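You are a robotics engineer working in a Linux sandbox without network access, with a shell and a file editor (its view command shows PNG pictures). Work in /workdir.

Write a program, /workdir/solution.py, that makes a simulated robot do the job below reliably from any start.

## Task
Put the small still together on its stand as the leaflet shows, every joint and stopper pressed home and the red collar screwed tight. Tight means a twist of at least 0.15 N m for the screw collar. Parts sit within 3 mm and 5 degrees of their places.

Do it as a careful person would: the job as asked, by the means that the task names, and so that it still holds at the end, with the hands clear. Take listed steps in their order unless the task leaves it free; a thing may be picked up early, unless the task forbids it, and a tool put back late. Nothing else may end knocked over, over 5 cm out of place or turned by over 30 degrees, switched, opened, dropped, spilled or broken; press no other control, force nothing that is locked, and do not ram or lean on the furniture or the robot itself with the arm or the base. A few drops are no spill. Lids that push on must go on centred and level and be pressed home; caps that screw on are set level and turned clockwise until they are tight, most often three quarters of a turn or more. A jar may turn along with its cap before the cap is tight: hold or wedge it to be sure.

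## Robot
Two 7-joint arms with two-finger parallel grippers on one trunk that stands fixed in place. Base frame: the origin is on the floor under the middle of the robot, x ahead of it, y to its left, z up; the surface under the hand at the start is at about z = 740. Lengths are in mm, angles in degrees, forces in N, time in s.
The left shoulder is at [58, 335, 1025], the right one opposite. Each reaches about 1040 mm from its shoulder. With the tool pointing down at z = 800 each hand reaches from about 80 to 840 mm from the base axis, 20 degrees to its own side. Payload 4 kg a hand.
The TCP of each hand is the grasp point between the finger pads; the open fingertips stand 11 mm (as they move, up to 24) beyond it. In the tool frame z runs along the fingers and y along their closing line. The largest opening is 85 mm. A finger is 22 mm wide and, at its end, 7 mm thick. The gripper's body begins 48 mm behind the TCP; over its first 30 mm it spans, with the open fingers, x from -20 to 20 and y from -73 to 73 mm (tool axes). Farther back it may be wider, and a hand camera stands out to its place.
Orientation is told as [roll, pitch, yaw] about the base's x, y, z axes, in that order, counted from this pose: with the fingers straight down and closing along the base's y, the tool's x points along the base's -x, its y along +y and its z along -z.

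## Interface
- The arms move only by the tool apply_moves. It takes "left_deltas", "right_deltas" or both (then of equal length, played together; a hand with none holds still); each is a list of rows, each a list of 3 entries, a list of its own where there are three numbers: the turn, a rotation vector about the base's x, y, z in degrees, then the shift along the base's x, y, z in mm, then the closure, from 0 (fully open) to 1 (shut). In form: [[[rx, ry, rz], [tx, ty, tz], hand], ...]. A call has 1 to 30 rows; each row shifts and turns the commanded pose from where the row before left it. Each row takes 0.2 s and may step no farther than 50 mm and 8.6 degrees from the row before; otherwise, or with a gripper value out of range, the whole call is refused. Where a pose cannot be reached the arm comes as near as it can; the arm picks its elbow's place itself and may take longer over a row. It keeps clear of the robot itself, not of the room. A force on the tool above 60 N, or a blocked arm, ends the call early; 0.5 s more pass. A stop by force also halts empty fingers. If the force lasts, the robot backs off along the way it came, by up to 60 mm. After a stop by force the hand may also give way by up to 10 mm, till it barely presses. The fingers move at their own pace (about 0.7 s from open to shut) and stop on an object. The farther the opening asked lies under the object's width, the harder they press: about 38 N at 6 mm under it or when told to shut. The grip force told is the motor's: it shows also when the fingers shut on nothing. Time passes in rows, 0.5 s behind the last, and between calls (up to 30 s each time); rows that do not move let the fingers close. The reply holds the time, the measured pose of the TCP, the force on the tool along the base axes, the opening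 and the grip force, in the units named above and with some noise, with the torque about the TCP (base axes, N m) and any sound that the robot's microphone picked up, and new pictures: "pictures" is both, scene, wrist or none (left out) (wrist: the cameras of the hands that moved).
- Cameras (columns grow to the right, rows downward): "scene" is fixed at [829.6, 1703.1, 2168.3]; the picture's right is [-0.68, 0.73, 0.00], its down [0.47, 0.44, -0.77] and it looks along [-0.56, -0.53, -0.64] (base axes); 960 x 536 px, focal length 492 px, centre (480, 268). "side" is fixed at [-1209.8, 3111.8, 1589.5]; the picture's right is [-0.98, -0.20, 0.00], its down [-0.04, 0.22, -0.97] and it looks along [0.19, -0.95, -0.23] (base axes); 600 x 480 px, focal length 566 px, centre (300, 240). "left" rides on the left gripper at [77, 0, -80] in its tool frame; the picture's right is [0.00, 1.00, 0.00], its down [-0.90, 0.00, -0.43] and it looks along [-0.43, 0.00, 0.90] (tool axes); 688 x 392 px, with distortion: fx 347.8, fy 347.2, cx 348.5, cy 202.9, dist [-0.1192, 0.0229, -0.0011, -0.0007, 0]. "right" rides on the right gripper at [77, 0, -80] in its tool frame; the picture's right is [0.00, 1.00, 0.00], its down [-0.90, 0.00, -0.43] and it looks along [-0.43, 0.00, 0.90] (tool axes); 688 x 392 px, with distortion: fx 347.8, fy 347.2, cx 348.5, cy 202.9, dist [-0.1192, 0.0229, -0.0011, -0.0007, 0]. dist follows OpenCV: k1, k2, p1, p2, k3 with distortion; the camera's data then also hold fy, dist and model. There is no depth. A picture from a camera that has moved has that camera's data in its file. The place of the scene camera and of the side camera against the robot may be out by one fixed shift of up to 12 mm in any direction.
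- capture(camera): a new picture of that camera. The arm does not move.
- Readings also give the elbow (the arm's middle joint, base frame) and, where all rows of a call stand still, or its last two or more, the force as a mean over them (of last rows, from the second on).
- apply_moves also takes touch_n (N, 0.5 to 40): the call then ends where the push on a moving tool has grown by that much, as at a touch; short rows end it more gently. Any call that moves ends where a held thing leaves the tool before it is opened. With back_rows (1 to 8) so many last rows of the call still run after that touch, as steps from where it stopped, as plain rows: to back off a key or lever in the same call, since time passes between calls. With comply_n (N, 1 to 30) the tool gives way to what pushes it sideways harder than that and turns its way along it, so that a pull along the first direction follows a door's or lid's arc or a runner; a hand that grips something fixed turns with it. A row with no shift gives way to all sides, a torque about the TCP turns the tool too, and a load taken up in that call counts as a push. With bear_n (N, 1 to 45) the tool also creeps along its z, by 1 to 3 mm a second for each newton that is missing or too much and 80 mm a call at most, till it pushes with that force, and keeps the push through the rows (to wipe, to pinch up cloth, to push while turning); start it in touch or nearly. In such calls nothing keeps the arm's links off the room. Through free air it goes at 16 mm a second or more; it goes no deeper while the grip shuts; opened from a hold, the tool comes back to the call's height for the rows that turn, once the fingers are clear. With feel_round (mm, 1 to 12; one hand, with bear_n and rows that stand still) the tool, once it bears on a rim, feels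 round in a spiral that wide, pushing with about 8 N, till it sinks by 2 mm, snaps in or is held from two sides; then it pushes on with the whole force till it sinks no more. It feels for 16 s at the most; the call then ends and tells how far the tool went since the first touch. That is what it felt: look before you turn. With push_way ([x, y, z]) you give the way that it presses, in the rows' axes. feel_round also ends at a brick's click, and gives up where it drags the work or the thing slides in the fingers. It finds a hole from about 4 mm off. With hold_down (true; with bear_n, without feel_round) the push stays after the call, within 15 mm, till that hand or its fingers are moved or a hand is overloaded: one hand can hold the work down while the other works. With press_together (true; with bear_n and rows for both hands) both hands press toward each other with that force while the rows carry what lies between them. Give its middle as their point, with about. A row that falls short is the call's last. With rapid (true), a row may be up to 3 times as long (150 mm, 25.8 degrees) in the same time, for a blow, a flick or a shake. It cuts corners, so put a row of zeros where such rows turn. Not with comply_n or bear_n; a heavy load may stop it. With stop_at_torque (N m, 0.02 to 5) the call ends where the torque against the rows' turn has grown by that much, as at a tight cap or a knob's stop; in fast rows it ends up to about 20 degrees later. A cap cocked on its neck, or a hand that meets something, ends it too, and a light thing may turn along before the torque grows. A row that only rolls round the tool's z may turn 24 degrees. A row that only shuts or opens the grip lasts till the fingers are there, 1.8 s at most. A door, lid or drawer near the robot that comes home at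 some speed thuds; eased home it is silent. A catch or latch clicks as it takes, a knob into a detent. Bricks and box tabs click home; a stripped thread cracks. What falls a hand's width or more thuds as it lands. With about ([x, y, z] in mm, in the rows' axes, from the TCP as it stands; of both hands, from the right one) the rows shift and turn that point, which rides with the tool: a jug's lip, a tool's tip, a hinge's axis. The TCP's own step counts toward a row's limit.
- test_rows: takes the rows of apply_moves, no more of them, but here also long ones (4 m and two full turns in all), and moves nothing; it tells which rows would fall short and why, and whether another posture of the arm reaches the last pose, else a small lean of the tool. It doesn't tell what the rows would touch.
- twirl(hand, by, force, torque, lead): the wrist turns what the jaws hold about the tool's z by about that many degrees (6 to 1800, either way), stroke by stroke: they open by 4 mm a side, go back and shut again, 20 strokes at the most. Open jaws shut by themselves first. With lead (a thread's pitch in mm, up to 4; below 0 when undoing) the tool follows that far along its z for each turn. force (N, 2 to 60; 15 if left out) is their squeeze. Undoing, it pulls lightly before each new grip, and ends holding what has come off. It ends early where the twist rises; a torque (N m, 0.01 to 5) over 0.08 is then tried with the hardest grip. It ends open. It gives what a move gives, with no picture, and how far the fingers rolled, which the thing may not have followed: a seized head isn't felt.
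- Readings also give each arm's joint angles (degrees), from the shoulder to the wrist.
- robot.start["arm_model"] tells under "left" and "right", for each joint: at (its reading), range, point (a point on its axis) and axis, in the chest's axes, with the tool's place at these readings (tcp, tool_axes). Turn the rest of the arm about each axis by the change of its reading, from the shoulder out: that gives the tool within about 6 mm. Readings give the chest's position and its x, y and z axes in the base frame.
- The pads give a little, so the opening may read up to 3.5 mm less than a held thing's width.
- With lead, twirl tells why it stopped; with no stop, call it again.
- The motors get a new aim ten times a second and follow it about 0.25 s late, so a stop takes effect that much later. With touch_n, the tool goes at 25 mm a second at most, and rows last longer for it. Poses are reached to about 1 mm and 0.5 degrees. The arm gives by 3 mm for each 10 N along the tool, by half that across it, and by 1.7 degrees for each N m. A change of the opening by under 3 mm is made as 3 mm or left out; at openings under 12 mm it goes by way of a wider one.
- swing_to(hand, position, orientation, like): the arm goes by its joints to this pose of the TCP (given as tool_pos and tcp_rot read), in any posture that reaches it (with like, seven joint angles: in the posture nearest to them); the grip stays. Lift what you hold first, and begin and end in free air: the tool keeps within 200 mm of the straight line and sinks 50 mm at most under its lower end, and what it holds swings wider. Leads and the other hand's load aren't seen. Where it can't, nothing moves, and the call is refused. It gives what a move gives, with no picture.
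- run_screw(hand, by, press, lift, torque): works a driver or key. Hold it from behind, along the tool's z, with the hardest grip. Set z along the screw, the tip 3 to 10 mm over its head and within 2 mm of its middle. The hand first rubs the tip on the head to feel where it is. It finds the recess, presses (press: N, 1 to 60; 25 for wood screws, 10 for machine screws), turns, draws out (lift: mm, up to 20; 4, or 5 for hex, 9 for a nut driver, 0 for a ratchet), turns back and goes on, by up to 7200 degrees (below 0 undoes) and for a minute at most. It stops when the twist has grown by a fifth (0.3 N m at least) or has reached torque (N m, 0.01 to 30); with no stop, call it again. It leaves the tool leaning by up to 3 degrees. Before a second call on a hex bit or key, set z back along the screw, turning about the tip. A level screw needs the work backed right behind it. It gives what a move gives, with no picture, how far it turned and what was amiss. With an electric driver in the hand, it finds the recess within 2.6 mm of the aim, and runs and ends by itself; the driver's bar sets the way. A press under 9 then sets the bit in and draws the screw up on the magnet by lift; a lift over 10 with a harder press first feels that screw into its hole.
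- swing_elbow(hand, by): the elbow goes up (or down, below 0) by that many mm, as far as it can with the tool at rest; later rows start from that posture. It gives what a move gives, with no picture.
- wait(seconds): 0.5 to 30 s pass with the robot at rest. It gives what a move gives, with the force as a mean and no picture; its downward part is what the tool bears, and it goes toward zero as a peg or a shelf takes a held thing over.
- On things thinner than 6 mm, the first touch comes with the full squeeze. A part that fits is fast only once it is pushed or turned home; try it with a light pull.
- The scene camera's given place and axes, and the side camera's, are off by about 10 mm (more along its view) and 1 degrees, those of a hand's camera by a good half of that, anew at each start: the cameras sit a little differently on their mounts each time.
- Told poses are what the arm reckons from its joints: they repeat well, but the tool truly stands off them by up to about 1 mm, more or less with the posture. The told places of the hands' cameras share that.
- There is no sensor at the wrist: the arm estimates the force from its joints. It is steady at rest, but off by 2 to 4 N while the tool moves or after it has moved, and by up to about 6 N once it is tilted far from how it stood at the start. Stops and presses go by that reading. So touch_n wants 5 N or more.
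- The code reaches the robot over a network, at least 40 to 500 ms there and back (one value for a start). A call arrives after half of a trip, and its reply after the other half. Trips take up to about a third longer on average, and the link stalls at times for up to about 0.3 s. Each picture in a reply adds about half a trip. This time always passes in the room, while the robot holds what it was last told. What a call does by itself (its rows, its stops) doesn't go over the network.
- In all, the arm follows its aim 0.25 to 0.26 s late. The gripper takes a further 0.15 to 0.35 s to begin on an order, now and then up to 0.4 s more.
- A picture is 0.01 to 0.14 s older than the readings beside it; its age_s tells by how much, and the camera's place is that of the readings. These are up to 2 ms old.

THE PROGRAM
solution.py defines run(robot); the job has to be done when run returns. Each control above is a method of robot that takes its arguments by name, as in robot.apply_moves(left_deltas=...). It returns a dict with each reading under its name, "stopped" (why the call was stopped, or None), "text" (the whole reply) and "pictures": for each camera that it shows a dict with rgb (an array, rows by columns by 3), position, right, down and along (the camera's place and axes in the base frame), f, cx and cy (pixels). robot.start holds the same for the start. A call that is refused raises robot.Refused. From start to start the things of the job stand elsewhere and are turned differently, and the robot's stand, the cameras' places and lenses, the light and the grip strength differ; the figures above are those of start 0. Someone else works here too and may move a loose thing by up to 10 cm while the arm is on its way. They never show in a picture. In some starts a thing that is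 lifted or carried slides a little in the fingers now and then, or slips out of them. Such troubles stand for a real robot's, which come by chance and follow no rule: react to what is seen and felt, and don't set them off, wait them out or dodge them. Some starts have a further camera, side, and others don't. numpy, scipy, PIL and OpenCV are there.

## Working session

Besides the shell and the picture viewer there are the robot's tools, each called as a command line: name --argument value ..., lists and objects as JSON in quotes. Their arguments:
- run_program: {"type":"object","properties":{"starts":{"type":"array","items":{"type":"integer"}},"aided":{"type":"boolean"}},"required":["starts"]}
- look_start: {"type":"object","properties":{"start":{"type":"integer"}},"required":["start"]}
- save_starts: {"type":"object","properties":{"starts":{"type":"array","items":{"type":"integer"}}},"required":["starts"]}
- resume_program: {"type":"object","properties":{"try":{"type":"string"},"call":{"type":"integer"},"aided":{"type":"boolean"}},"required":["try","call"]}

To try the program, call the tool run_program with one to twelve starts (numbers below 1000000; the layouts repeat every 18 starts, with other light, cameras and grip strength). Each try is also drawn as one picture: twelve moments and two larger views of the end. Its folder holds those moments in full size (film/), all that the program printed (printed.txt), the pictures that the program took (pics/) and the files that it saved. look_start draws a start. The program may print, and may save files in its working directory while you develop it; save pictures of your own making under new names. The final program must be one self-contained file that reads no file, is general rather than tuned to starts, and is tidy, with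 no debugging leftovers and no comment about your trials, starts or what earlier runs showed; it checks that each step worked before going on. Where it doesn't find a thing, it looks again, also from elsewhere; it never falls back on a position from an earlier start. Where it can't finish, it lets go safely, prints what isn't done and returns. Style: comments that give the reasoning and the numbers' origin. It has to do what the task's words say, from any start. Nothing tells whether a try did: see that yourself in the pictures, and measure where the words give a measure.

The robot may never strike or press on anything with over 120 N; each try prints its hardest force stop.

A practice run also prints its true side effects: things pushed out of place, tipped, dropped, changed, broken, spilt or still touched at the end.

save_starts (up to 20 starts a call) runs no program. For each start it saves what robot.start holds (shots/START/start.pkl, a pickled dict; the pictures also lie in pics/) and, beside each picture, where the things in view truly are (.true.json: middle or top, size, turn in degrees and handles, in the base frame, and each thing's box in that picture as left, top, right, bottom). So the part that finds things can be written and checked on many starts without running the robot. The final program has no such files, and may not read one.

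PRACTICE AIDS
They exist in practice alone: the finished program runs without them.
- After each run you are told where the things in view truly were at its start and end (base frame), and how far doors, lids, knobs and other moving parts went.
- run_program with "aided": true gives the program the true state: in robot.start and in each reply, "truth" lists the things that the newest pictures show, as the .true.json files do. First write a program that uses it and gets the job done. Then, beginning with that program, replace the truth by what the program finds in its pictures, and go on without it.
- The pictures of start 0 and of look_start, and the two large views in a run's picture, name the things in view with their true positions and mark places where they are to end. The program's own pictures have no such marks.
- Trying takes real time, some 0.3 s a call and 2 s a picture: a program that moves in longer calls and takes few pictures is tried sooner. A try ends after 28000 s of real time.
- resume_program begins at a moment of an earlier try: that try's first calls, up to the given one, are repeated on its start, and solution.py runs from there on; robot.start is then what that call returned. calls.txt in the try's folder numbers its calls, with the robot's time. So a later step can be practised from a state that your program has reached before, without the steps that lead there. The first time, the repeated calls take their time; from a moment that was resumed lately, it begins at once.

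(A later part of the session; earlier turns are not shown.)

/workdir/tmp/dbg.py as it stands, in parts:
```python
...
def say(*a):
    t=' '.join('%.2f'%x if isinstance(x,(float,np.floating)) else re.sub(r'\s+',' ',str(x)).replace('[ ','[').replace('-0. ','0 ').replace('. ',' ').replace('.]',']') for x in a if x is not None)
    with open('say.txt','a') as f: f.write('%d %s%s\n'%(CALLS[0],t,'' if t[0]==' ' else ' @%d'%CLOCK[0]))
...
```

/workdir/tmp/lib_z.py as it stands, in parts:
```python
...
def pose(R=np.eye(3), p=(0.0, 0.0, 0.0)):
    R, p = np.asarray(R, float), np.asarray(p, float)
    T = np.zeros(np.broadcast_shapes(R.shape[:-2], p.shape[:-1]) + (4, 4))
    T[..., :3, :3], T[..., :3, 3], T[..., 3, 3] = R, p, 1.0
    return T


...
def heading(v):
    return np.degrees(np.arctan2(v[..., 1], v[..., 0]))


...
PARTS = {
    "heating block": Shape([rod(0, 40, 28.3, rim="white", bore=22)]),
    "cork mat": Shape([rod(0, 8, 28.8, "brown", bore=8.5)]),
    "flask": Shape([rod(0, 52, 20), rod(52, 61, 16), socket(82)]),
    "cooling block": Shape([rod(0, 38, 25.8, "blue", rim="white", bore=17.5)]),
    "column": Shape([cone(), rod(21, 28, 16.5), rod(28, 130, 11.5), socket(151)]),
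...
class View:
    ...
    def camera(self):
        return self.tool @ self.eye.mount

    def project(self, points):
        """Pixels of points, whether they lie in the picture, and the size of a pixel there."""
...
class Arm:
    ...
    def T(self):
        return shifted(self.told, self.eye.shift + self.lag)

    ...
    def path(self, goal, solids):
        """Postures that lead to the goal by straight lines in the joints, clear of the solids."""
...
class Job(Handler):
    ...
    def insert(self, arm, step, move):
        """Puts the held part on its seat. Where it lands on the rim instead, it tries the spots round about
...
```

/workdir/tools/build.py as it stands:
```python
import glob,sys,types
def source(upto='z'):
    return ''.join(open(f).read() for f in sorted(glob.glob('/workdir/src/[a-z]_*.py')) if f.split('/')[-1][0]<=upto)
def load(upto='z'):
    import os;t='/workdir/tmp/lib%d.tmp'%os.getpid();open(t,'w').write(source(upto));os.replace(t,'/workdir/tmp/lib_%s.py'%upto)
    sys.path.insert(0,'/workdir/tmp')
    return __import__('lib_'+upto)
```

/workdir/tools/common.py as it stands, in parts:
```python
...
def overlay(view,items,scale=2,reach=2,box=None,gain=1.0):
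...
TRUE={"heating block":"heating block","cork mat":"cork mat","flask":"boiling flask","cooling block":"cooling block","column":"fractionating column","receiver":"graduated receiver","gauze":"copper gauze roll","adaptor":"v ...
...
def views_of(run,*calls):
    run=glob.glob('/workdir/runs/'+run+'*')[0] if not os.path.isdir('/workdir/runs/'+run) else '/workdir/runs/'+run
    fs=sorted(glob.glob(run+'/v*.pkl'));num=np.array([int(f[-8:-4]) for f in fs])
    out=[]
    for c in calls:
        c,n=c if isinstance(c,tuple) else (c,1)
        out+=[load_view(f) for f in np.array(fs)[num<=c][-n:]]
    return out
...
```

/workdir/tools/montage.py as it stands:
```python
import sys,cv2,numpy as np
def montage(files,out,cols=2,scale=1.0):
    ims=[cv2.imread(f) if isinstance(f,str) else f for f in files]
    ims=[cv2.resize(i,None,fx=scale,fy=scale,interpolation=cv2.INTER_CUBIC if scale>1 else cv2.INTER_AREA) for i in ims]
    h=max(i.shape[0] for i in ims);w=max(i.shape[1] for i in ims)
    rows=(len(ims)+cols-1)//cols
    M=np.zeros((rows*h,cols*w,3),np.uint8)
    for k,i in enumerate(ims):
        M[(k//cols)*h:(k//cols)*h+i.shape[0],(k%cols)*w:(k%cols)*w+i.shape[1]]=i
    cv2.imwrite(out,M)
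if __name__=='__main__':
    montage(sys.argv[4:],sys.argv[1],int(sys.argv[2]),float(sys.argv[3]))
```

```bash
cd /workdir; cat tools/crop.py tools/show.py tools/common.py tools/state.py; ls runs/016_start52/v07[5-9]* runs/016_start52/v08[0-9]*
```

```text
"crop.py run x,y,z half call[:n] ... [-o]: enlarged crops round a point"
import sys;sys.path.insert(0,'/workdir/tools')
from common import *
p=np.array([[float(v) for v in sys.argv[2].split(',')]]);half=float(sys.argv[3])
a=[x for x in sys.argv[4:] if x[0]!='-'];V=views_of(sys.argv[1],*[tuple(map(int,x.split(':'))) if ':' in x else int(x) for x in a]);ims=[]
for v in V:
    it=[(PARTS[n],T) for n,T in v.d['places'].items() if n in PARTS]+[(PARTS[h],T@g) for T,q,gap,h,g in v.d['arms'] if h]
    k=4;im=overlay(v,it if '-o' in sys.argv else [],k)
    uv=v.project(np.concatenate([p,p+[0,0,10]]));uv=uv[0] if isinstance(uv,tuple) else uv
    d=np.linalg.norm(v.camera[:3,3]-p[0]);s=400/(2*half*347/d*k);u=(uv[0,:2]+0.5)*k-0.5;up=uv[1,:2]-uv[0,:2]
    M=cv2.getRotationMatrix2D((float(u[0]),float(u[1])),float(np.degrees(np.arctan2(up[0],-up[1]))),s);M[:,2]+=200-u
    ims.append(cv2.warpAffine(im,M,(400,400),flags=cv2.INTER_CUBIC))
montage(ims,'/workdir/tmp/m.png',min(4,len(ims)))
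"show.py run call[:n] ... [-o] : pictures taken last before these calls; -o overlays what was believed"
import sys;sys.path.insert(0,'/workdir/tools')
from common import *
a=[x for x in sys.argv[2:] if x[0]!='-'];V=views_of(sys.argv[1],*[tuple(map(int,x.split(':'))) if ':' in x else int(x) for x in a]);ims=[]
for v in V:
    it=[(PARTS[n],T) for n,T in v.d['places'].items() if n in PARTS]+[(PARTS[h],T@g) for T,q,gap,h,g in v.d['arms'] if h]
    ims.append(overlay(v,it if '-o' in sys.argv else [],1))
montage(ims,'/workdir/tmp/m.png',min(3,len(ims)) if len(ims)!=4 else 2)
import os
os.environ['OPENBLAS_NUM_THREADS']='1';os.environ['OMP_NUM_THREADS']='1'
import sys,pickle,glob,time
sys.path.insert(0,'/workdir/tools')
import build
globals().update({k:v for k,v in vars(build.load(os.environ.get('UPTO','z'))).items() if not k.startswith('__')})
from montage import montage
np.set_printoptions(precision=2,suppress=True,linewidth=190)
LOGS={int(f.split('start')[1].split('/')[0]):f for f in glob.glob('/workdir/runs/00[56]*/log.pkl')}
def overlay(view,items,scale=2,reach=2,box=None,gain=1.0):
    im=np.clip(cv2.resize(view.rgb[...,::-1],None,fx=scale,fy=scale,interpolation=cv2.INTER_CUBIC)*gain,0,255).astype(np.uint8)
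    for shape,T in items:
        e=find_edges(shape,T[None],view,reach)
        uv=view.project(e.points[0])[0];a=e.agreement(1.5)[0]
        for p,s,w in zip(uv,e.shows[0],a):
            if s: cv2.circle(im,tuple(np.round(((p+0.5)*scale-0.5)*16).astype(int)),16,(0,255,0) if w>0.5 else (0,0,255),-1,cv2.LINE_AA,4)
    if box is not None:
        c,half,size=box;uv,_,px=view.project(np.array(c,float));h=half/px*scale;uv=(uv+0.5)*scale-0.5;s=size/(2*h)
        im=cv2.warpAffine(im,np.array([[s,0,size/2-s*uv[0]],[0,s,size/2-s*uv[1]]]),(size,size),flags=cv2.INTER_LINEAR)
    return im
def bench(c=(570,0)): return Solids.box((c[0]-320,c[1]-603,700),(c[0]+440,c[1]+600,738))
TRUE={"heating block":"heating block","cork mat":"cork mat","flask":"boiling flask","cooling block":"cooling block","column":"fractionating column","receiver":"graduated receiver","gauze":"copper gauze roll","adaptor":"vent adaptor","sleeve":"lagging sleeve","condenser":"coil condenser","drying tube":"drying tube","bridge":"still bridge","plug":"vent plug","bush":"sealing bush","stopper":"joint stopper","collar":"screw collar","thermometer":"stem thermometer"}
def truth_of(s):
    import json
    T={}
    for f in glob.glob(f'/workdir/shots/{s}/pics/*.true.json'):
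        for t in json.load(open(f))['things']: T[t['name']]=t
    if s in LOGS: T.update(pickle.load(open(LOGS[s],'rb'))[1])
    return T
def load_run(s):
    log,TR=pickle.load(open(LOGS[s],'rb'));eyes={k:Eye() for k in SIDES};E,P=pickle.load(open('/workdir/tmp/fix.pkl','rb'))[s]
    for k,(m,sh) in zip(SIDES,E): eyes[k].mount,eyes[k].shift=m,sh+[0,0,0.7]
    V=[View(e['pic'],eyes[e['side']],e['gap']) for e in log]
    for v,e in zip(V,log): v.tag=e['tag']
    return V,truth_of(s)
def load_view(f,eyes={}):
    d=pickle.load(open(f,'rb'));v=View.__new__(View);e=eyes.setdefault((os.path.dirname(f),d['side']),Eye());e.mount,e.shift=d['mount'],d['shift']
    v.rgb,v.lens,v.told,v.gap,v.eye,v.grey,v.d=cv2.imdecode(d['jpg'],1),d['lens'],d['told'],d['gap'],e,d.get('grey',e.grey),d;v.other_arm=Solids();return v
def views_of(run,*calls):
    run=glob.glob('/workdir/runs/'+run+'*')[0] if not os.path.isdir('/workdir/runs/'+run) else '/workdir/runs/'+run
    fs=sorted(glob.glob(run+'/v*.pkl'));num=np.array([int(f[-8:-4]) for f in fs])
    out=[]
    for c in calls:
        c,n=c if isinstance(c,tuple) else (c,1)
        out+=[load_view(f) for f in np.array(fs)[num<=c][-n:]]
    return out
def load_survey(run):
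    "calibrated survey views of a run, the places found, and the truth"
    places,E,TR=pickle.load(open('/workdir/tmp/b_%s.pkl'%run,'rb'))
    V=[load_view(f,{}) for f in sorted(glob.glob('/workdir/runs/'+run+'/v*.pkl'))[8:8+len(E)]];eyes={k:Eye() for k in SIDES}
    for v,(m,s,g) in zip(V,E): v.eye=eyes[v.d['side']];v.eye.mount,v.eye.shift,v.eye.grey,v.grey=m,s,g,g
    b=Bench.__new__(Bench);b.places=dict(places);b.fitted=[];b.weak=[];b.inspect=lambda n:b.weak.append(n)
    return b,V,TR
SURVEYS=sorted(f[15:-4] for f in glob.glob('/workdir/tmp/b_0*.pkl'))
import sys;sys.path.insert(0,'/workdir/tools')
from fake import *
def restore(f):
    S=pickle.load(open(f,'rb'));n=int(f.split('start')[1].split('/')[0])%18
    r=Fake(n);r.start=r.r={**r.start,**S['start']};r.r=dict(r.start);r.kin={k:Kinematics(r.start,k) for k in SIDES}
    j=r.job=Job(r);j.places,j.fitted=S['places'],S['fitted'];j.home=set(j.fitted);j.room=room_round(j.places['stand'][:3,3])
    for a in j.arms: j.park(a)
    return j
runs/016_start52/v0750.pkl
runs/016_start52/v0758.pkl
runs/016_start52/v0781.pkl
runs/016_start52/v0783.pkl
runs/016_start52/v0788.pkl
runs/016_start52/v0790.pkl
runs/016_start52/v0813.pkl
runs/016_start52/v0819.pkl
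runs/016_start52/v0822.pkl
runs/016_start52/v0826.pkl
runs/016_start52/v0830.pkl
runs/016_start52/v0832.pkl
runs/016_start52/v0841.pkl
runs/016_start52/v0845.pkl
runs/016_start52/v0849.pkl
runs/016_start52/v0866.pkl
runs/016_start52/v0868.pkl
runs/016_start52/v0879.pkl
runs/016_start52/v0883.pkl
runs/016_start52/v0887.pkl
runs/016_start52/v0897.pkl
```

```bash
cd /workdir; python tools/crop.py 016_start52 594.5,170,1045 30 758:2 790:4 883:2; ls runs/016_start52/film | head -20; ls start0/pics tmp/*.png | head -40
```

```text
00_0s.png
01_53s.png
02_139s.png
03_255s.png
04_407s.png
05_625s.png
06_955s.png
07_1198s.png
08_1477s.png
09_1819s.png
10_2368s.png
11_2881s.png
tmp/m.png
tmp/m1.png
tmp/m2.png
tmp/m3.png
tmp/m_015_start21.png
tmp/m_015_start32.png

start0/pics:
000_left.json
000_left.png
000_right.json
000_right.png
000_scene.json
000_scene.png
000_side.json
000_side.png
```

View /workdir/tmp/m.png

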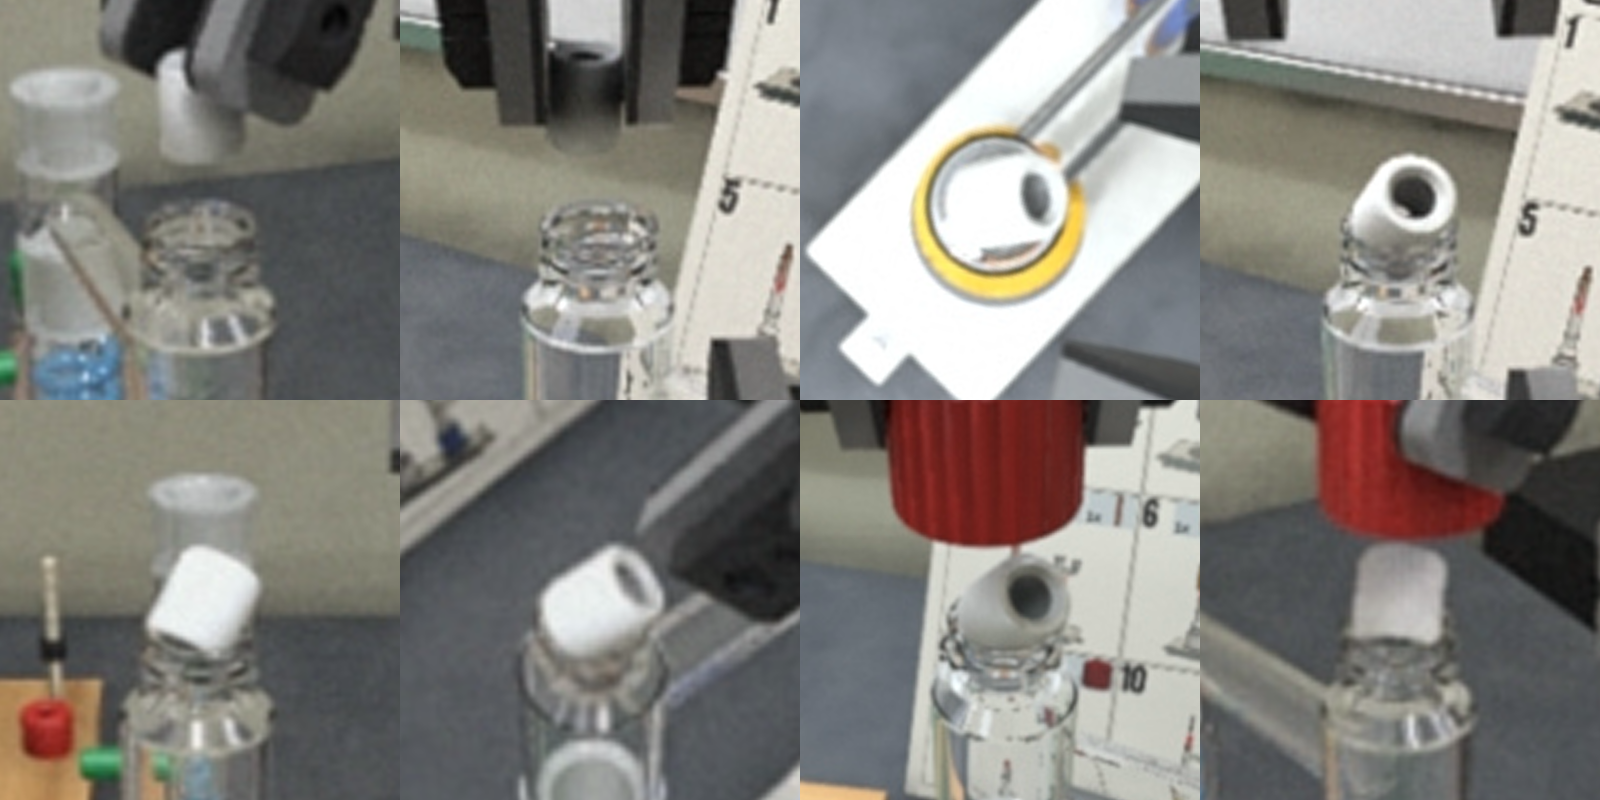

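```bash
cd /workdir; cat > tmp/t1.py <<'E'
import sys;sys.path.insert(0,'/workdir/tools')
from common import *
np.set_printoptions(precision=1)
for s in (37,38,40,41,43,46,51,52,53):
    fs=sorted(glob.glob(f'runs/016_start{s}/v*.pkl'))
    d=pickle.load(open(fs[-1],'rb'));T=d['truth']
    st=d['places']['stand'][:3,3]
    print(s,' '.join('%s %s t%s;'%(n[:5],(np.array(T[TRUE[n]]['centre'])-st*(1,1,0)-(0,y,0)),T[TRUE[n]].get('tilt')) for n,y in (('flask',60),('column',60),('bridge',0),('bush',60),('collar',60),('thermometer',60),('stopper',-60),('condenser',-60))))
print(T[TRUE['bush']]);print(T[TRUE['bridge']])
E
python tmp/t1.py
```

```text
37 flask [  1.9  -1.2 817. ] t1; colum [  1.9  -2.2 913. ] t1; bridg [   1.9   -3.2 1000. ] t1; bush [   1.9   -3.2 1041. ] t1; colla [   1.9   -3.2 1041. ] t1; therm [   1.9   -3.2 1055. ] t1; stopp [   1.9   -3.2 1017. ] t1; conde [  8.9  -1.2 926. ] t1;
38 flask [ -1.4  -1.6 817. ] t0; colum [ -1.4  -1.6 913. ] t0; bridg [  -1.4   -1.6 1000. ] t0; bush [  -1.4   -2.6 1041. ] t0; colla [  -1.4   -2.6 1041. ] t0; therm [  -1.4   -1.6 1055. ] t0; stopp [  -1.4   -3.6 1017. ] t1; conde [  5.6  -2.6 926. ] t1;
40 flask [  1.1  -0.6 817. ] t0; colum [  1.1  -1.6 913. ] t0; bridg [   0.1   -2.6 1000. ] t0; bush [   1.1   -2.6 1041. ] t0; colla [   1.1   -2.6 1041. ] t0; therm [   1.1   -2.6 1055. ] t0; stopp [   0.1   -2.6 1017. ] t0; conde [  7.1  -0.6 926. ] t1;
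41 flask [ -0.5  -1.  817. ] t1; colum [ -0.5  -2.  913. ] t1; bridg [  -0.5   -3.  1000. ] t1; bush [   0.5   -3.  1041. ] t1; colla [  -0.5   -3.  1041. ] t1; therm [   0.5   -3.  1055. ] t1; stopp [  -0.5   -3.  1017. ] t1; conde [  6.5  -2.  926. ] t1;
43 flask [ -0.9  -0.9 817. ] t1; colum [ -0.9  -1.9 913. ] t1; bridg [  -0.9   -2.9 1000. ] t1; bush [   0.1   -2.9 1041. ] t1; colla [  -0.9   -2.9 1042. ] t1; therm [  -0.9   -2.9 1057. ] t1; stopp [   0.1   -2.9 1017. ] t1; conde [  7.1  -0.9 926. ] t1;
46 flask [ -0.5  -1.7 817. ] t0; colum [ -0.5  -1.7 913. ] t0; bridg [  -0.5   -2.7 1000. ] t0; bush [  -0.5   -2.7 1041. ] t0; colla [  -0.5   -2.7 1041. ] t0; therm [   0.5   -2.7 1055. ] t0; stopp [  -0.5   -2.7 1017. ] t0; conde [  6.5  -1.7 926. ] t1;
51 flask [ -0.1  -1.5 817. ] t1; colum [ -0.1  -1.5 913. ] t1; bridg [  -0.1   -2.5 1000. ] t1; bush [  -0.1   -3.5 1041. ] t1; colla [  -0.1   -3.5 1041. ] t1; therm [  -0.1   -3.5 1055. ] t1; stopp [  -0.1   -2.5 1017. ] t1; conde [  6.9  -1.5 926. ] t1;
52 flask [  0.3  -1.1 817. ] t1; colum [  0.3  -2.1 913. ] t1; bridg [   0.3   -3.1 1000. ] t1; bush [   1.3   -3.1 1044. ] t65; colla [   0.3   -3.1 1044. ] t1; therm [-135.7 -432.1  771. ] t89; stopp [  -0.7   -3.1 1017. ] t1; conde [  7.3  -2.1 926. ] t1;
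53 flask [  0.2  -0.9 817. ] t0; colum [  0.2  -1.9 913. ] t0; bridg [   0.2   -1.9 1000. ] t0; bush [   0.2   -2.9 1041. ] t0; colla [   0.2   -2.9 1041. ] t0; therm [   1.2   -2.9 1055. ] t0; stopp [   0.2   -1.9 1017. ] t0; conde [  8.2  -0.9 926. ] t0;
{'name': 'sealing bush', 'centre': [645.0, 169.0, 1041.0], 'size': [13.0, 13.0, 14.0], 'yaw': -91.0, 'tilt': 0, 'foot_top_z': [1034.0, 1048.0]}
{'name': 'still bridge', 'centre': [645.0, 110.0, 1000.0], 'size': [144.0, 24.0, 80.0], 'yaw': -90.0, 'tilt': 0, 'foot_top_z': [959.0, 1041.0]}
```

```bash
cd /workdir; cat > tmp/t1.py <<'E'
import sys;sys.path.insert(0,'/workdir/tools')
from common import *
np.set_printoptions(precision=1)
def row(T,st,names):
    return ' '.join('%s %d,%d t%s;'%(n[:5],*(np.array(T[TRUE[n]]['centre'])-st-(x,y,0))[:2],T[TRUE[n]].get('tilt')) for n,x,y in names)
for s in (37,38,40,41,43,46,51,52,53):
    fs=sorted(glob.glob(f'runs/016_start{s}/v*.pkl'))
    D=[pickle.load(open(f,'rb')) for f in fs]
    d=D[-1];T=d['truth']
    k=[n for n in T if 'stand' in n][0];st=np.array(T[k]['centre'])
    print(s,st,T[k]['yaw'],d['places']['stand'][:3,3],heading(d['places']['stand'][:3,0]).round(1))
    for upto in ('sleeve','plug',None):
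        dd=[x for x in D if upto in x['fitted'] and 'bridge' not in x['fitted']][-1] if upto=='sleeve' else [x for x in D if 'bridge' in x['fitted']][3] if upto else d
        print('   ',row(dd['truth'],st,[('heating block',0,60),('flask',0,60),('column',0,60),('sleeve',0,60),('cork mat',0,-60),('cooling block',0,-60),('receiver',0,-60)]+([('bridge',0,0)] if upto!='sleeve' else [])+([('collar',0,60),('stopper',0,-60),('drying tube',0,-105),('plug',0,-105)] if not upto else [])))
E
python tmp/t1.py
```

```text
Traceback (most recent call last):
  File "/workdir/tmp/t1.py", line 10, in <module>
    k=[n for n in T if 'stand' in n][0];st=np.array(T[k]['centre'])
      ~~~~~~~~~~~~~~~~~~~~~~~~~~~~~~^^^
IndexError: list index out of range
```

```bash
cd /workdir; python - <<'E'
import json,glob
T={}
for f in glob.glob('shots/1/pics/*.true.json'):
    j=json.load(open(f))
    print(f,[k for k in j if k!='things'])
    for t in j['things']: T[t['name']]=t
    for k in j:
        if k!='things': print(k,str(j[k])[:900])
for n,t in T.items():
    if 'rack' in n or n not in ("heating block","cork mat","boiling flask","cooling block","fractionating column","graduated receiver","copper gauze roll","vent adaptor","lagging sleeve","coil condenser","drying tube","still bridge","vent plug","sealing bush","joint stopper","screw collar","stem thermometer"): print(t)
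E
tail -30 runs/016_start53/printed.txt | cut -c1-300
```

```text
shots/1/pics/000_side.true.json ['time_s']
time_s 0.0
shots/1/pics/000_scene.true.json ['time_s']
time_s 0.0
shots/1/pics/000_right.true.json ['time_s']
time_s 0.0
shots/1/pics/000_left.true.json ['time_s']
time_s 0.0
The still is built.
cpu 135 calls 1090 fitted 17
```

View /workdir/runs/016_start53/film.png

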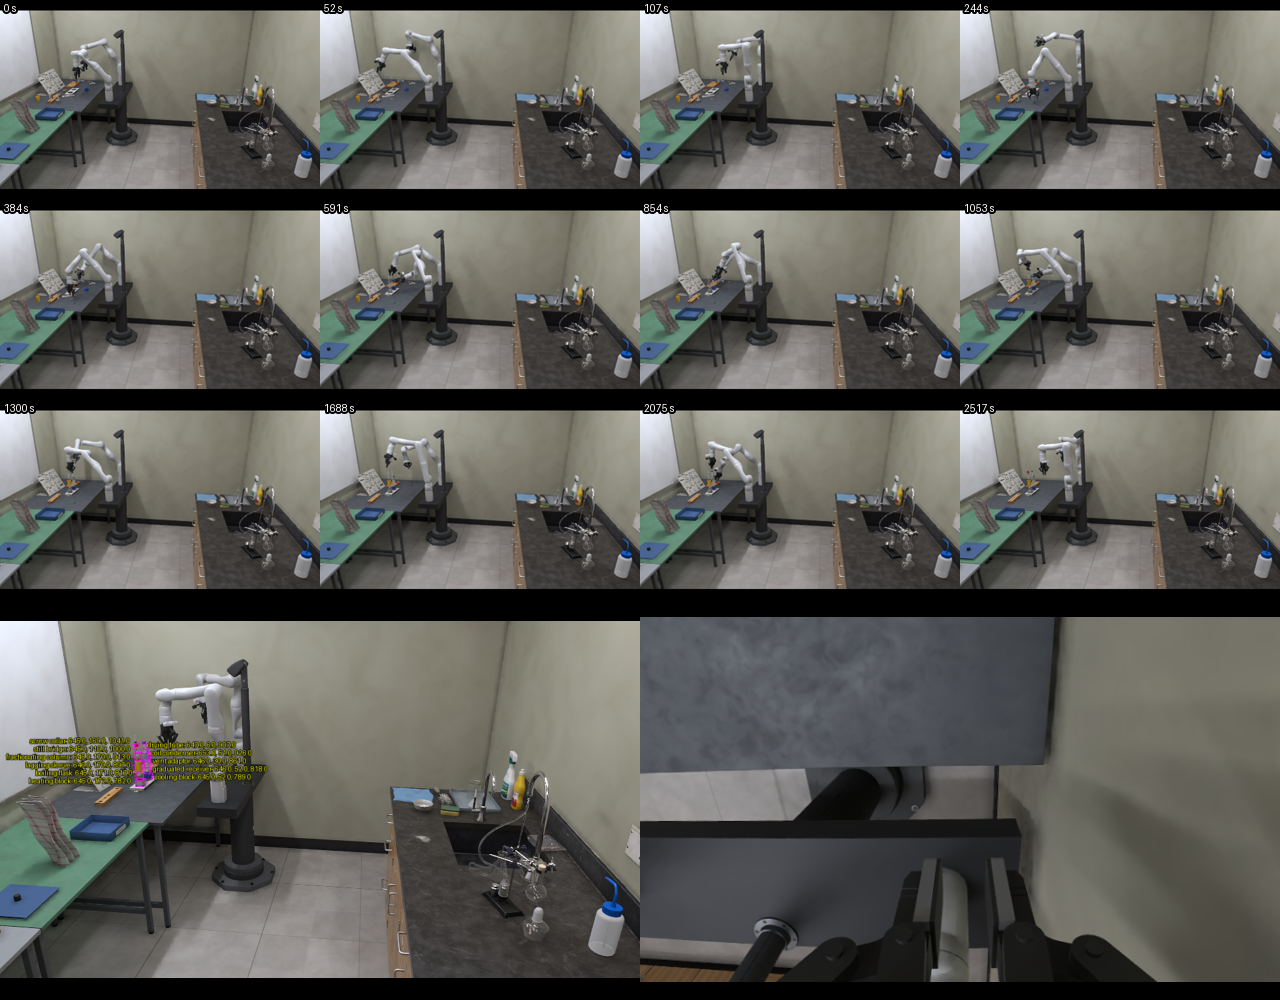

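```bash
cd /workdir; cat > tmp/t1.py <<'E'
import sys;sys.path.insert(0,'/workdir/tools')
from common import *
np.set_printoptions(precision=1)
def row(T,st,names):
    return ' '.join('%s %d,%d,%d t%s;'%(n[:4],*(np.array(T[TRUE[n]]['centre'])-st-(x,y,0)),T[TRUE[n]].get('tilt')) for n,x,y in names)
for s in map(int,sys.argv[2:]):
    fs=sorted(glob.glob(f'runs/{sys.argv[1]}_start{s}/v*.pkl'))
    D=[pickle.load(open(f,'rb')) for f in fs]
    p=D[-1]['places']['stand'][:3,3];st=np.array([round((p[0]-545)/50)*50+545,round((p[1]-12)/50)*50+12,0])
    print(s,st,p)
    for upto in ('drying tube','bridge','plug','bush','stopper','collar','thermometer'):
        dd=[x for x in D if x['fitted'][-1:]==[upto]]
        if dd: print('   %-7s'%upto[:7],row(dd[-1]['truth'],st,[(n,x,y) for n,x,y in [('heating block',0,60),('flask',0,60),('column',0,60),('cooling block',0,-60),('receiver',0,-60),('condenser',7,-60),('bridge',0,0),('collar',0,60),('stopper',0,-60),('plug',0,-105)] if n in dd[-1]['fitted']]))
E
python tmp/t1.py 016 37 40 46 53
```

```text
37 [595  62   0] [593.1  62.2 740. ]
   drying  heat 0,0,782 t0; flas 0,0,817 t0; colu 0,0,913 t0; cool 0,0,789 t0; rece 0,-1,819 t3; cond -1,-10,926 t5;
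   bridge  heat 0,0,782 t0; flas 0,0,817 t0; colu 0,-1,913 t0; cool 0,0,789 t0; rece 0,0,818 t0; cond 0,0,926 t1; brid 0,-1,1000 t0;
   plug    heat 0,0,782 t0; flas 0,-1,817 t0; colu 0,-1,913 t0; cool 0,0,789 t0; rece 0,-1,818 t0; cond 0,-1,926 t1; brid 0,-2,1000 t0; plug 2,-2,943 t3;
   bush    heat 0,0,782 t0; flas 0,-1,817 t0; colu 0,-1,913 t0; cool 0,0,789 t0; rece 0,-1,818 t0; cond 0,-2,926 t1; brid 0,-2,1000 t0; plug 2,-2,943 t2;
   stopper heat 0,0,782 t0; flas 0,0,817 t1; colu 0,-1,913 t1; cool 0,0,789 t0; rece 0,-1,818 t0; cond 0,-1,926 t1; brid 0,-2,1000 t1; stop 0,-2,1017 t1; plug 2,-2,943 t2;
   collar  heat 0,0,782 t0; flas 0,-1,817 t1; colu 0,-2,913 t1; cool 0,0,789 t0; rece 0,-1,818 t0; cond 0,-1,926 t1; brid 0,-3,1000 t1; coll 1,-3,1041 t1; stop 0,-3,1017 t1; plug 2,-2,943 t1;
   thermom heat 0,0,782 t0; flas 0,-1,817 t1; colu 0,-2,913 t1; cool 0,0,789 t0; rece 0,-1,818 t0; cond 0,-1,926 t1; brid 0,-3,1000 t1; coll 0,-3,1041 t1; stop 0,-3,1017 t1; plug 2,-2,943 t1;
40 [545  62   0] [544.9  62.6 740. ]
   drying  heat 0,0,782 t0; flas 1,1,817 t0; colu 1,1,913 t0; cool 0,1,789 t0; rece 0,0,818 t1; cond 0,-2,926 t1;
   bridge  heat 0,0,782 t0; flas 1,0,817 t0; colu 1,0,913 t0; cool 0,1,789 t0; rece 0,0,818 t0; cond 0,0,926 t0; brid 0,0,1000 t0;
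   plug    heat 0,0,782 t0; flas 1,0,817 t0; colu 1,0,913 t0; cool 0,1,789 t0; rece 0,1,818 t0; cond 0,0,926 t1; brid 0,-1,1000 t0; plug 2,-1,943 t0;
   bush    heat 0,0,782 t0; flas 1,0,817 t0; colu 1,0,913 t0; cool 0,1,789 t0; rece 0,1,818 t0; cond 0,0,926 t1; brid 0,0,1000 t0; plug 2,-1,943 t0;
   stopper heat 0,0,782 t0; flas 0,0,817 t1; colu 0,-1,913 t1; cool 0,1,789 t0; rece 1,1,818 t0; cond 1,0,926 t1; brid 1,-2,1000 t1; stop 1,-2,1017 t1; plug 3,-1,943 t0;
   collar  heat 0,0,782 t0; flas 1,0,817 t0; colu 1,-1,913 t0; cool 0,1,789 t0; rece 0,0,818 t0; cond 0,0,926 t1; brid 0,-2,1000 t0; coll 1,-2,1041 t0; stop 0,-2,1017 t0; plug 3,-1,943 t1;
   thermom heat 0,0,782 t0; flas 1,0,817 t0; colu 1,-1,913 t0; cool 0,1,789 t0; rece 0,0,818 t0; cond 0,0,926 t1; brid 0,-2,1000 t0; coll 1,-2,1041 t0; stop 0,-2,1017 t0; plug 3,-1,943 t1;
46 [545  12   0] [545.5  12.7 740. ]
   drying  heat 0,0,782 t0; flas 0,1,817 t0; colu 0,1,913 t0; cool 0,1,789 t0; rece 0,-1,819 t3; cond 2,-6,926 t3;
   bridge  heat 0,0,782 t0; flas 0,1,817 t0; colu 0,1,913 t0; cool 0,1,789 t0; rece 0,1,818 t0; cond 0,0,926 t0; brid 0,0,1000 t0;
   plug    heat 0,0,782 t0; flas 0,0,817 t0; colu 0,0,913 t0; cool 0,1,789 t0; rece 0,1,818 t0; cond 0,0,926 t1; brid 0,-1,1000 t0; plug 0,-1,943 t1;
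   bush    heat 0,0,782 t0; flas 0,0,817 t0; colu 0,0,913 t0; cool 0,1,789 t0; rece 0,1,818 t0; cond 0,0,926 t1; brid 0,-1,1000 t0; plug 0,0,943 t0;
   stopper heat 0,0,782 t0; flas 0,0,817 t1; colu 0,-1,913 t1; cool 0,1,789 t0; rece 0,1,818 t0; cond 0,0,926 t1; brid 0,-2,1000 t1; stop 0,-2,1017 t1; plug 0,0,943 t0;
   collar  heat 0,0,782 t0; flas 0,-1,817 t0; colu 0,-1,913 t0; cool 0,1,789 t0; rece 0,0,818 t1; cond 0,-1,926 t1; brid 0,-2,1000 t0; coll 0,-2,1041 t0; stop 0,-2,1017 t0; plug 0,-1,943 t1;
   thermom heat 0,0,782 t0; flas 0,-1,817 t0; colu 0,-1,913 t0; cool 0,1,789 t0; rece 0,0,818 t1; cond 0,-1,926 t1; brid 0,-2,1000 t0; coll 0,-2,1041 t0; stop 0,-2,1017 t0; plug 0,-1,943 t1;
53 [645 112   0] [644.8 111.9 740. ]
   drying  heat 0,0,782 t0; flas 0,0,817 t0; colu 0,0,913 t0; cool 0,1,789 t0; rece 0,0,819 t3; cond -1,-9,926 t5;
   bridge  heat 0,0,782 t0; flas 0,0,817 t0; colu 0,0,913 t0; cool 0,1,789 t0; rece 0,0,818 t0; cond 0,0,926 t0; brid 0,-1,1000 t0;
   plug    heat 0,0,782 t0; flas 0,-1,817 t0; colu 0,-1,913 t0; cool 0,1,789 t0; rece 0,0,818 t0; cond 0,-1,926 t1; brid 0,-1,1000 t0; plug 2,-1,943 t0;
   bush    heat 0,0,782 t0; flas 0,-1,817 t0; colu 0,-1,913 t0; cool 0,0,789 t0; rece 0,0,818 t0; cond 0,-1,926 t1; brid 0,-1,1000 t0; plug 2,-1,943 t0;
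   stopper heat 0,0,782 t0; flas 0,0,817 t1; colu 0,-1,913 t1; cool 0,0,789 t0; rece 1,0,818 t0; cond 1,-1,926 t0; brid 0,-2,1000 t1; stop 1,-2,1017 t1; plug 2,-1,943 t0;
   collar  heat 0,0,782 t0; flas 0,-1,817 t0; colu 0,-1,913 t0; cool 0,0,789 t0; rece 1,0,818 t0; cond 1,-1,926 t0; brid 0,-2,1000 t0; coll 0,-2,1041 t0; stop 0,-2,1017 t0; plug 2,-1,943 t0;
   thermom heat 0,0,782 t0; flas 0,-1,817 t0; colu 0,-2,913 t0; cool 0,0,789 t0; rece 1,0,818 t0; cond 1,-1,926 t0; brid 0,-2,1000 t0; coll 0,-3,1041 t0; stop 0,-2,1017 t0; plug 2,-1,943 t0;
```

```bash
cd /workdir; cat > tmp/t2.py <<'E'
import sys;sys.path.insert(0,'/workdir/tools')
from common import *
ims=[]
def crop(v,items,p,half,size=300):
    k=4;im=overlay(v,items,k);p=np.array([p])
    uv=v.project(np.concatenate([p,p+[0,0,10]]))[0]
    d=np.linalg.norm(v.camera[:3,3]-p[0]);s=size/(2*half*347/d*k);u=(uv[0,:2]+0.5)*k-0.5;up=uv[1,:2]-uv[0,:2]
    M=cv2.getRotationMatrix2D((float(u[0]),float(u[1])),float(np.degrees(np.arctan2(up[0],-up[1]))),s);M[:,2]+=size/2-u
    return cv2.warpAffine(im,M,(size,size),flags=cv2.INTER_CUBIC)
if __name__=='__main__':
  for s,c in ((37,845),(43,765),(51,None),(52,758),(46,None),(53,None)):
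    if c is None: c=[int(l.split()[0]) for l in open(f'runs/016_start{s}/say.txt').read().split('bush right True')[-1].splitlines()[1:] if ' held ' in l][0]
    V=views_of(f'016_start{s}',(c,3))
    for v in V:
        T,q,gap,h,g=[a for a in v.d['arms'] if a[3]][0]
        p=(T@g)[:3,3]
        ims.append(crop(v,[(PARTS['bush'],T@g)],p-(0,0,5),26,266))
  montage(ims,'tmp/m.png',6)
E
python tmp/t2.py
```

```text
(no output)
```

View /workdir/tmp/m.png

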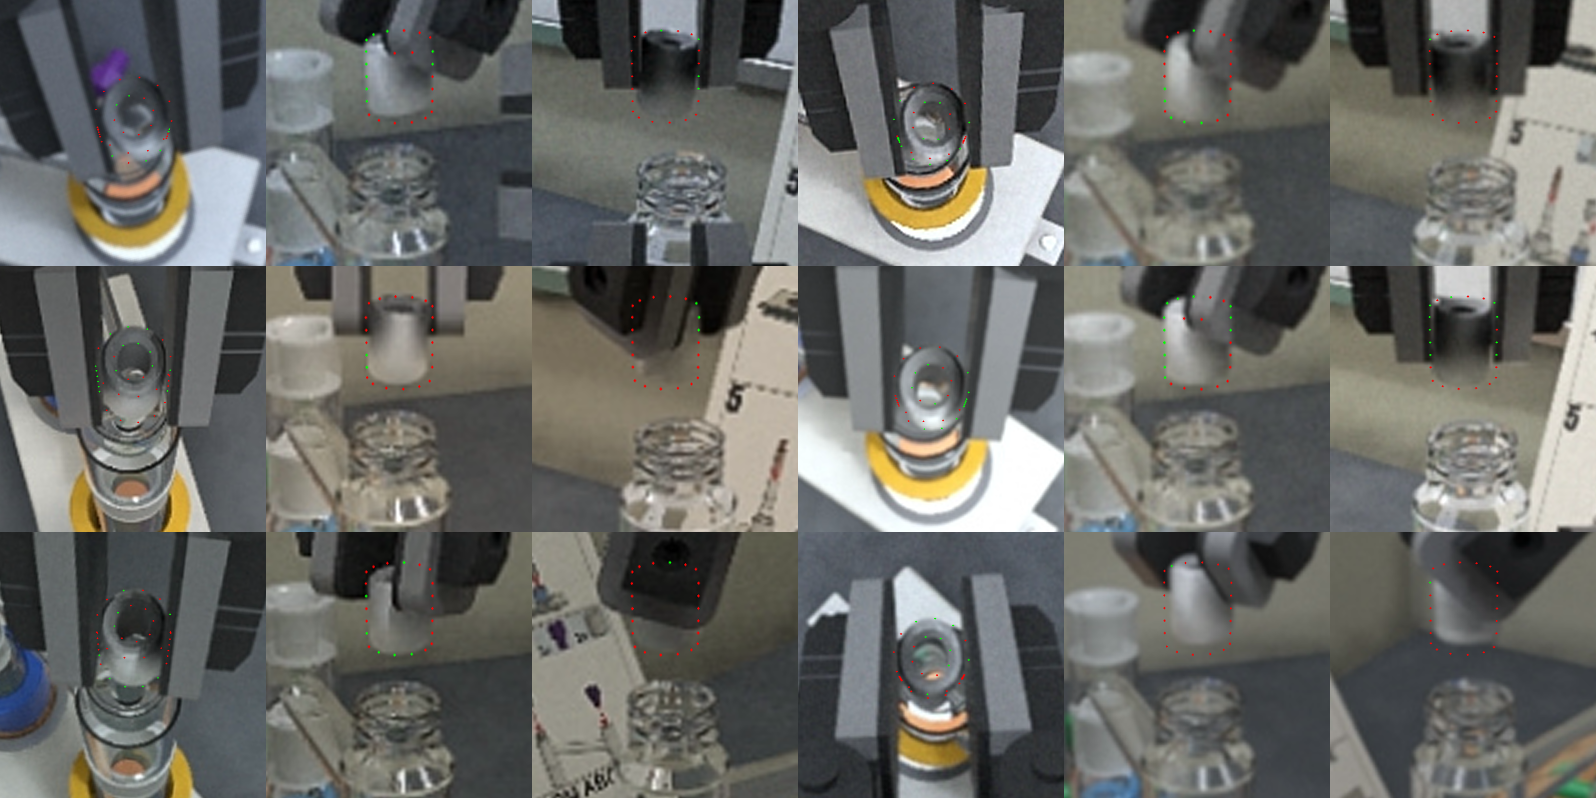

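```bash
cd /workdir; sed -n 1,30p runs/016_start50/say.txt | grep -v "cornered\|refused" | cut -c1-200; for d in runs/016_start*; do awk '/^[0-9]+ heating block (left|right) True/{f=1} /^[0-9]+ cork mat (left|right)/{f=0} f' $d/say.txt | grep "heating block \(left\|right\)\|held\|->\|low\|after\|pressed\|mouth" | cut -c1-120 | sed 's/^[0-9]* *//; s/\[[^]]*\] 0.00 tilts//; s/heating block//' | tr '\n' '|' | cut -c1-420; echo; done
```

```text
55 take_stock []  missing [] @93
55 heating block left True 0.23 [545.1 -25.7 762 ] 45.00 tilts 0.00 0.00 @93
60  seen 0.21 [[0.3 -0.6 -0.2]] err[0.7 1.4 -0.2] t0
71 inspect ['heating block'] heating block [511 127 760] t0 err[2.7 1.3 0 ] t0 missing [] @150
71 !! the heating block isn't where it was @150
71 heating block left True 0.23 [545.1 -25.7 762 ] 45.00 tilts 0.00 0.00 @150
77  seen 0.20 [[0.1 -0.3 -0.5]] err[2.8 1 -0.5] t0
79  seen 0.18 [[0 -0.7 0 ]] err[2.7 0.6 0 ] t0
81  grip 56.80 56.60 [-1.6 0.4 -0.5]
95  mouth 0.54 [-0.2 -0.3 0.1]
95  held 0.17 [-0.2 0 0 -0.4 -0.6 -0.7] 0.38 [3.8 -2.3 0 2.9 8.1 -0.3]
95  -> 0.63 err[2.1 8.2 -0.1] t0
102  low 7.30 [-0.6 1.5 -2 ]
105  after 0.06 [0.9 -0.2 -0.5] 0.18 err[4.9 14 -6.5] t13
119  after 0.14 [-0.4 -0.9 0.5] 0.54 err[3.6 13.3 -5.4] t13
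119  over left 0.30 0.00 18.00
128  low 3.57 [-1.8 0.6 0.8]
134  note stopped in row 3 (left hand): the held thing left the tool; the commanded pose is now the measured one
134  press -0.1:4 -0.3:8 -0.5:13 1.3:15 0.6:18 0.4:2 [-3.3 1.1]
134  pressed on 3.97
135 !! the heating block isn't home @269
136  after 0.08 [0.6 1.5 0.8] 0.89 err[4.9 15.9 -5.2] t13
 left True 0.13 [593.2 122.2 762 ] 45.00 tilts 0.00 0.00 @236|mouth 0.55 [0.3 0.3 -0.4]|held 0.77 [-0.1 -0.1 0 0.1 0 -0.9] 0.77 [-0.2 -0.3 0 0.3 -0.1 -0.7]|-> 0.77 err[-2.1 0.3 -1 ] t0|low -0.52 [-0.9 1 4.2]|after 0.80 [0.6 -0.3 -1.7] 0.49 err[-1.4 0.1 -1.7] t0|held 0.30 [0 0 0 1.5 -1.5 1.2] 0.42 [3.8 6.5 0.2 2.5 -0.2 -0.9]|-> 0.60 err[-0.3 0.3 -0.4] t90|low 1.03 [0.2 1.4 2 ]|

 left True 0.28 [546.4 72.6 762 ] 45.00 tilts 15.00 15.00 @100|mouth 0.52 [-1.1 0.2 -0.1]|held 0.79 [0 -0.1 0 0.1 -0.1 -1.5] 0.80 [0.1 -0.2 0 0.2 -0.1 -1.4]|-> 0.79 err[-1.5 0.7 -0.5] t0|low 5.18 [1.5 -0.5 -2.8]|after 0.84 [-3.3 0 -1.2] 0.18 err[-2 0.7 -1.3] t0|

 left True 0.24 [544.3 -26.9 762 ] 45.00 tilts 0.00 0.00 @111|mouth 0.66 [0.8 0.5 0.4]|held 0.47 [-0.1 -0.1 0 -0.1 0.7 0.3] 0.48 [0 -0.4 0 0.1 0.7 0.3]|-> 0.50 err[-0.7 2.1 0 ] t0|low -0.31 [-0.9 1 -2.1]|after 0.30 [0.1 -0.5 -0.9] 0.28 err[-0.5 0.6 -0.9] t0|after 0.68 [1 -1.7 1.1] 1.07 err[0 -0.2 1.1] t0|

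 left True 0.13 [544.8 122.6 762 ] 45.00 tilts 0.00 0.00 @102|mouth 0.58 [0.3 -0.7 0.2]|held 0.68 [-0.3 0 0 0.3 -0.6 0.3] 0.69 [-0.4 0.1 0 0.3 -0.7 0.4]|-> 0.73 err[-0.3 0.3 0.4] t0|low -0.14 [0.1 -0.2 3 ]|after 0.80 [-0.8 0.2 -1.6] 0.57 err[-0.9 0.9 -1.6] t0|

 left True 0.13 [595.5 123 762 ] 45.00 tilts 0.00 0.00 @103|mouth 0.58 [-0.2 -0.6 -0.7]|held 0.76 [-0.1 -0.3 0 -0.1 0 -1 ] 0.75 [-0.2 -0.8 0 0.5 -0.3 -0.7]|-> 0.36 err[-0.6 1.5 -0.9] t0|low 0.35 [0.2 1.1 0.1]|after 0.78 [-0.4 0 -1.2] 1.10 err[-0.2 1.3 -1.2] t0|

 left True 0.28 [596 121.9 762 ] 45.00 tilts 15.00 15.00 @96|mouth 0.69 [0.2 0.6 -0.1]|held 0.43 [-0.1 -0.1 0 -0.2 0.1 -1.3] 0.47 [-1.8 -1.1 0 0.6 -1.2 -0.6]|-> 0.43 err[-0.2 1 -1.2] t0|low -1.17 [-2.1 1.1 1 ]|after 0.76 [0.2 -0.2 -1.5] 1.15 err[0.9 0 -1.5] t0|

 left True 0.13 [594 22.8 762 ] 45.00 tilts 0.00 0.00 @95|mouth 0.53 [-0.3 0.1 -0.5]|held 0.13 [0 0.1 0 -0.3 -0.3 0.4] 0.65 [-0.3 0 0 -0.9 -0.7 -4 ]|-> 0.65 err[-1 -0.4 -0.2] t1|low 0.63 [-0.6 -1.3 0.7]|after 0.73 [1.1 0.7 -1.4] 0.23 err[0.2 0.4 -1.4] t0|

 left True 0.13 [545.5 72.7 762 ] 45.00 tilts 0.00 0.00 @113|mouth 0.63 [-0.3 0 -0.7]|held 0.54 [-0.2 0 0 0 0.1 0.2] 0.54 [-0.4 -0.1 0 0.1 -0.3 0 ]|-> 0.54 err[0.2 0 0.3] t0|low 0.98 [0.5 1.5 2.3]|after 0.53 [-0.9 -0.4 -1.6] 0.56 err[-0.2 0.3 -1.6] t0|

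 left True 0.23 [545.1 -25.7 762 ] 45.00 tilts 0.00 0.00 @93| left True 0.23 [545.1 -25.7 762 ] 45.00 tilts 0.00 0.00 @150|mouth 0.54 [-0.2 -0.3 0.1]|held 0.17 [-0.2 0 0 -0.4 -0.6 -0.7] 0.38 [3.8 -2.3 0 2.9 8.1 -0.3]|-> 0.63 err[2.1 8.2 -0.1] t0|low 7.30 [-0.6 1.5 -2 ]|after 0.06 [0.9 -0.2 -0.5] 0.18 err[4.9 14 -6.5] t13|after 0.14 [-0.4 -0.9 0.5] 0.54 err[3.6 13.3 -5.4] t13|low 3.57 [-1.8 0.6 0.8]|note stopped in ro

 left True 0.28 [595.1 22.5 762 ] 45.00 tilts 15.00 15.00 @117|mouth 0.60 [-0.2 -1 0.4]|held 0.61 [-0.1 0 0 -0.7 -0.3 -0.7] 0.61 [-0.1 0.1 0 -0.8 -0.4 -0.8]|-> 0.61 err[-1.4 -1.9 -0.7] t0|low 3.26 [-2.2 -1.1 1 ]|after 0.59 [-0.6 -1.2 -0.6] 0.55 err[-0.4 -0.6 -0.6] t0|

 left True 0.28 [594.8 172.1 762 ] 45.00 tilts 15.00 15.00 @151|mouth 0.59 [-0.4 -0.3 0.3]|held 0.63 [-0.1 0 0 -0.6 0.1 -0.9] 0.64 [-0.2 0.2 0 -0.8 0 -0.9]|-> 0.43 err[-1.8 0 -0.6] t0|low -1.35 [1.3 -0.1 1.1]|after 0.77 [-1.3 0.4 -1.2] 0.13 err[-1.5 0.5 -1.2] t0|

 left True 0.13 [644.9 171.9 762 ] 45.00 tilts 0.00 0.00 @233|mouth 0.66 [-0.6 0.6 0.6]|held 0.60 [-0.2 0 0 0 -0.7 0.1] 0.64 [-0.5 1.3 -0.2 -0.8 -1.5 0.9]|-> 0.88 err[-0.3 0.6 0.1] t0|low -0.46 [1 -1.2 0.7]|after 0.79 [-0.6 0.3 -1.6] 0.38 err[-0.7 0.4 -1.6] t0|
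```

```bash
cd /workdir; cat > tmp/t3.py <<'E'
import sys;sys.path.insert(0,'/workdir/tmp')
from t2 import *
N='heating block'
for s,c,n in ((50,60,1),(50,71,3),(50,95,3),(50,105,1),(50,119,3),(45,None,3),(39,None,3),(43,None,1)):
    if c is None: c=[int(l.split()[0]) for l in open(f'runs/016_start{s}/say.txt').read().split('heating block left True')[1].splitlines()[1:] if ' held ' in l][0]
    for v in views_of(f'016_start{s}',(c,n)):
        t=v.d['truth'][N];T=pose(p=np.array(t['centre'])-(0,0,20))
        ims.append(crop(v,[(PARTS[N],T)],T[:3,3]+(0,0,20),55,266))
montage(ims,'tmp/m.png',6);print(t)
E
python tmp/t3.py
```

```text
{'name': 'heating block', 'centre': [596.0, 121.0, 811.0], 'size': [57.0, 57.0, 40.0], 'yaw': 57.0, 'tilt': 0, 'foot_top_z': [791.0, 831.0]}
```

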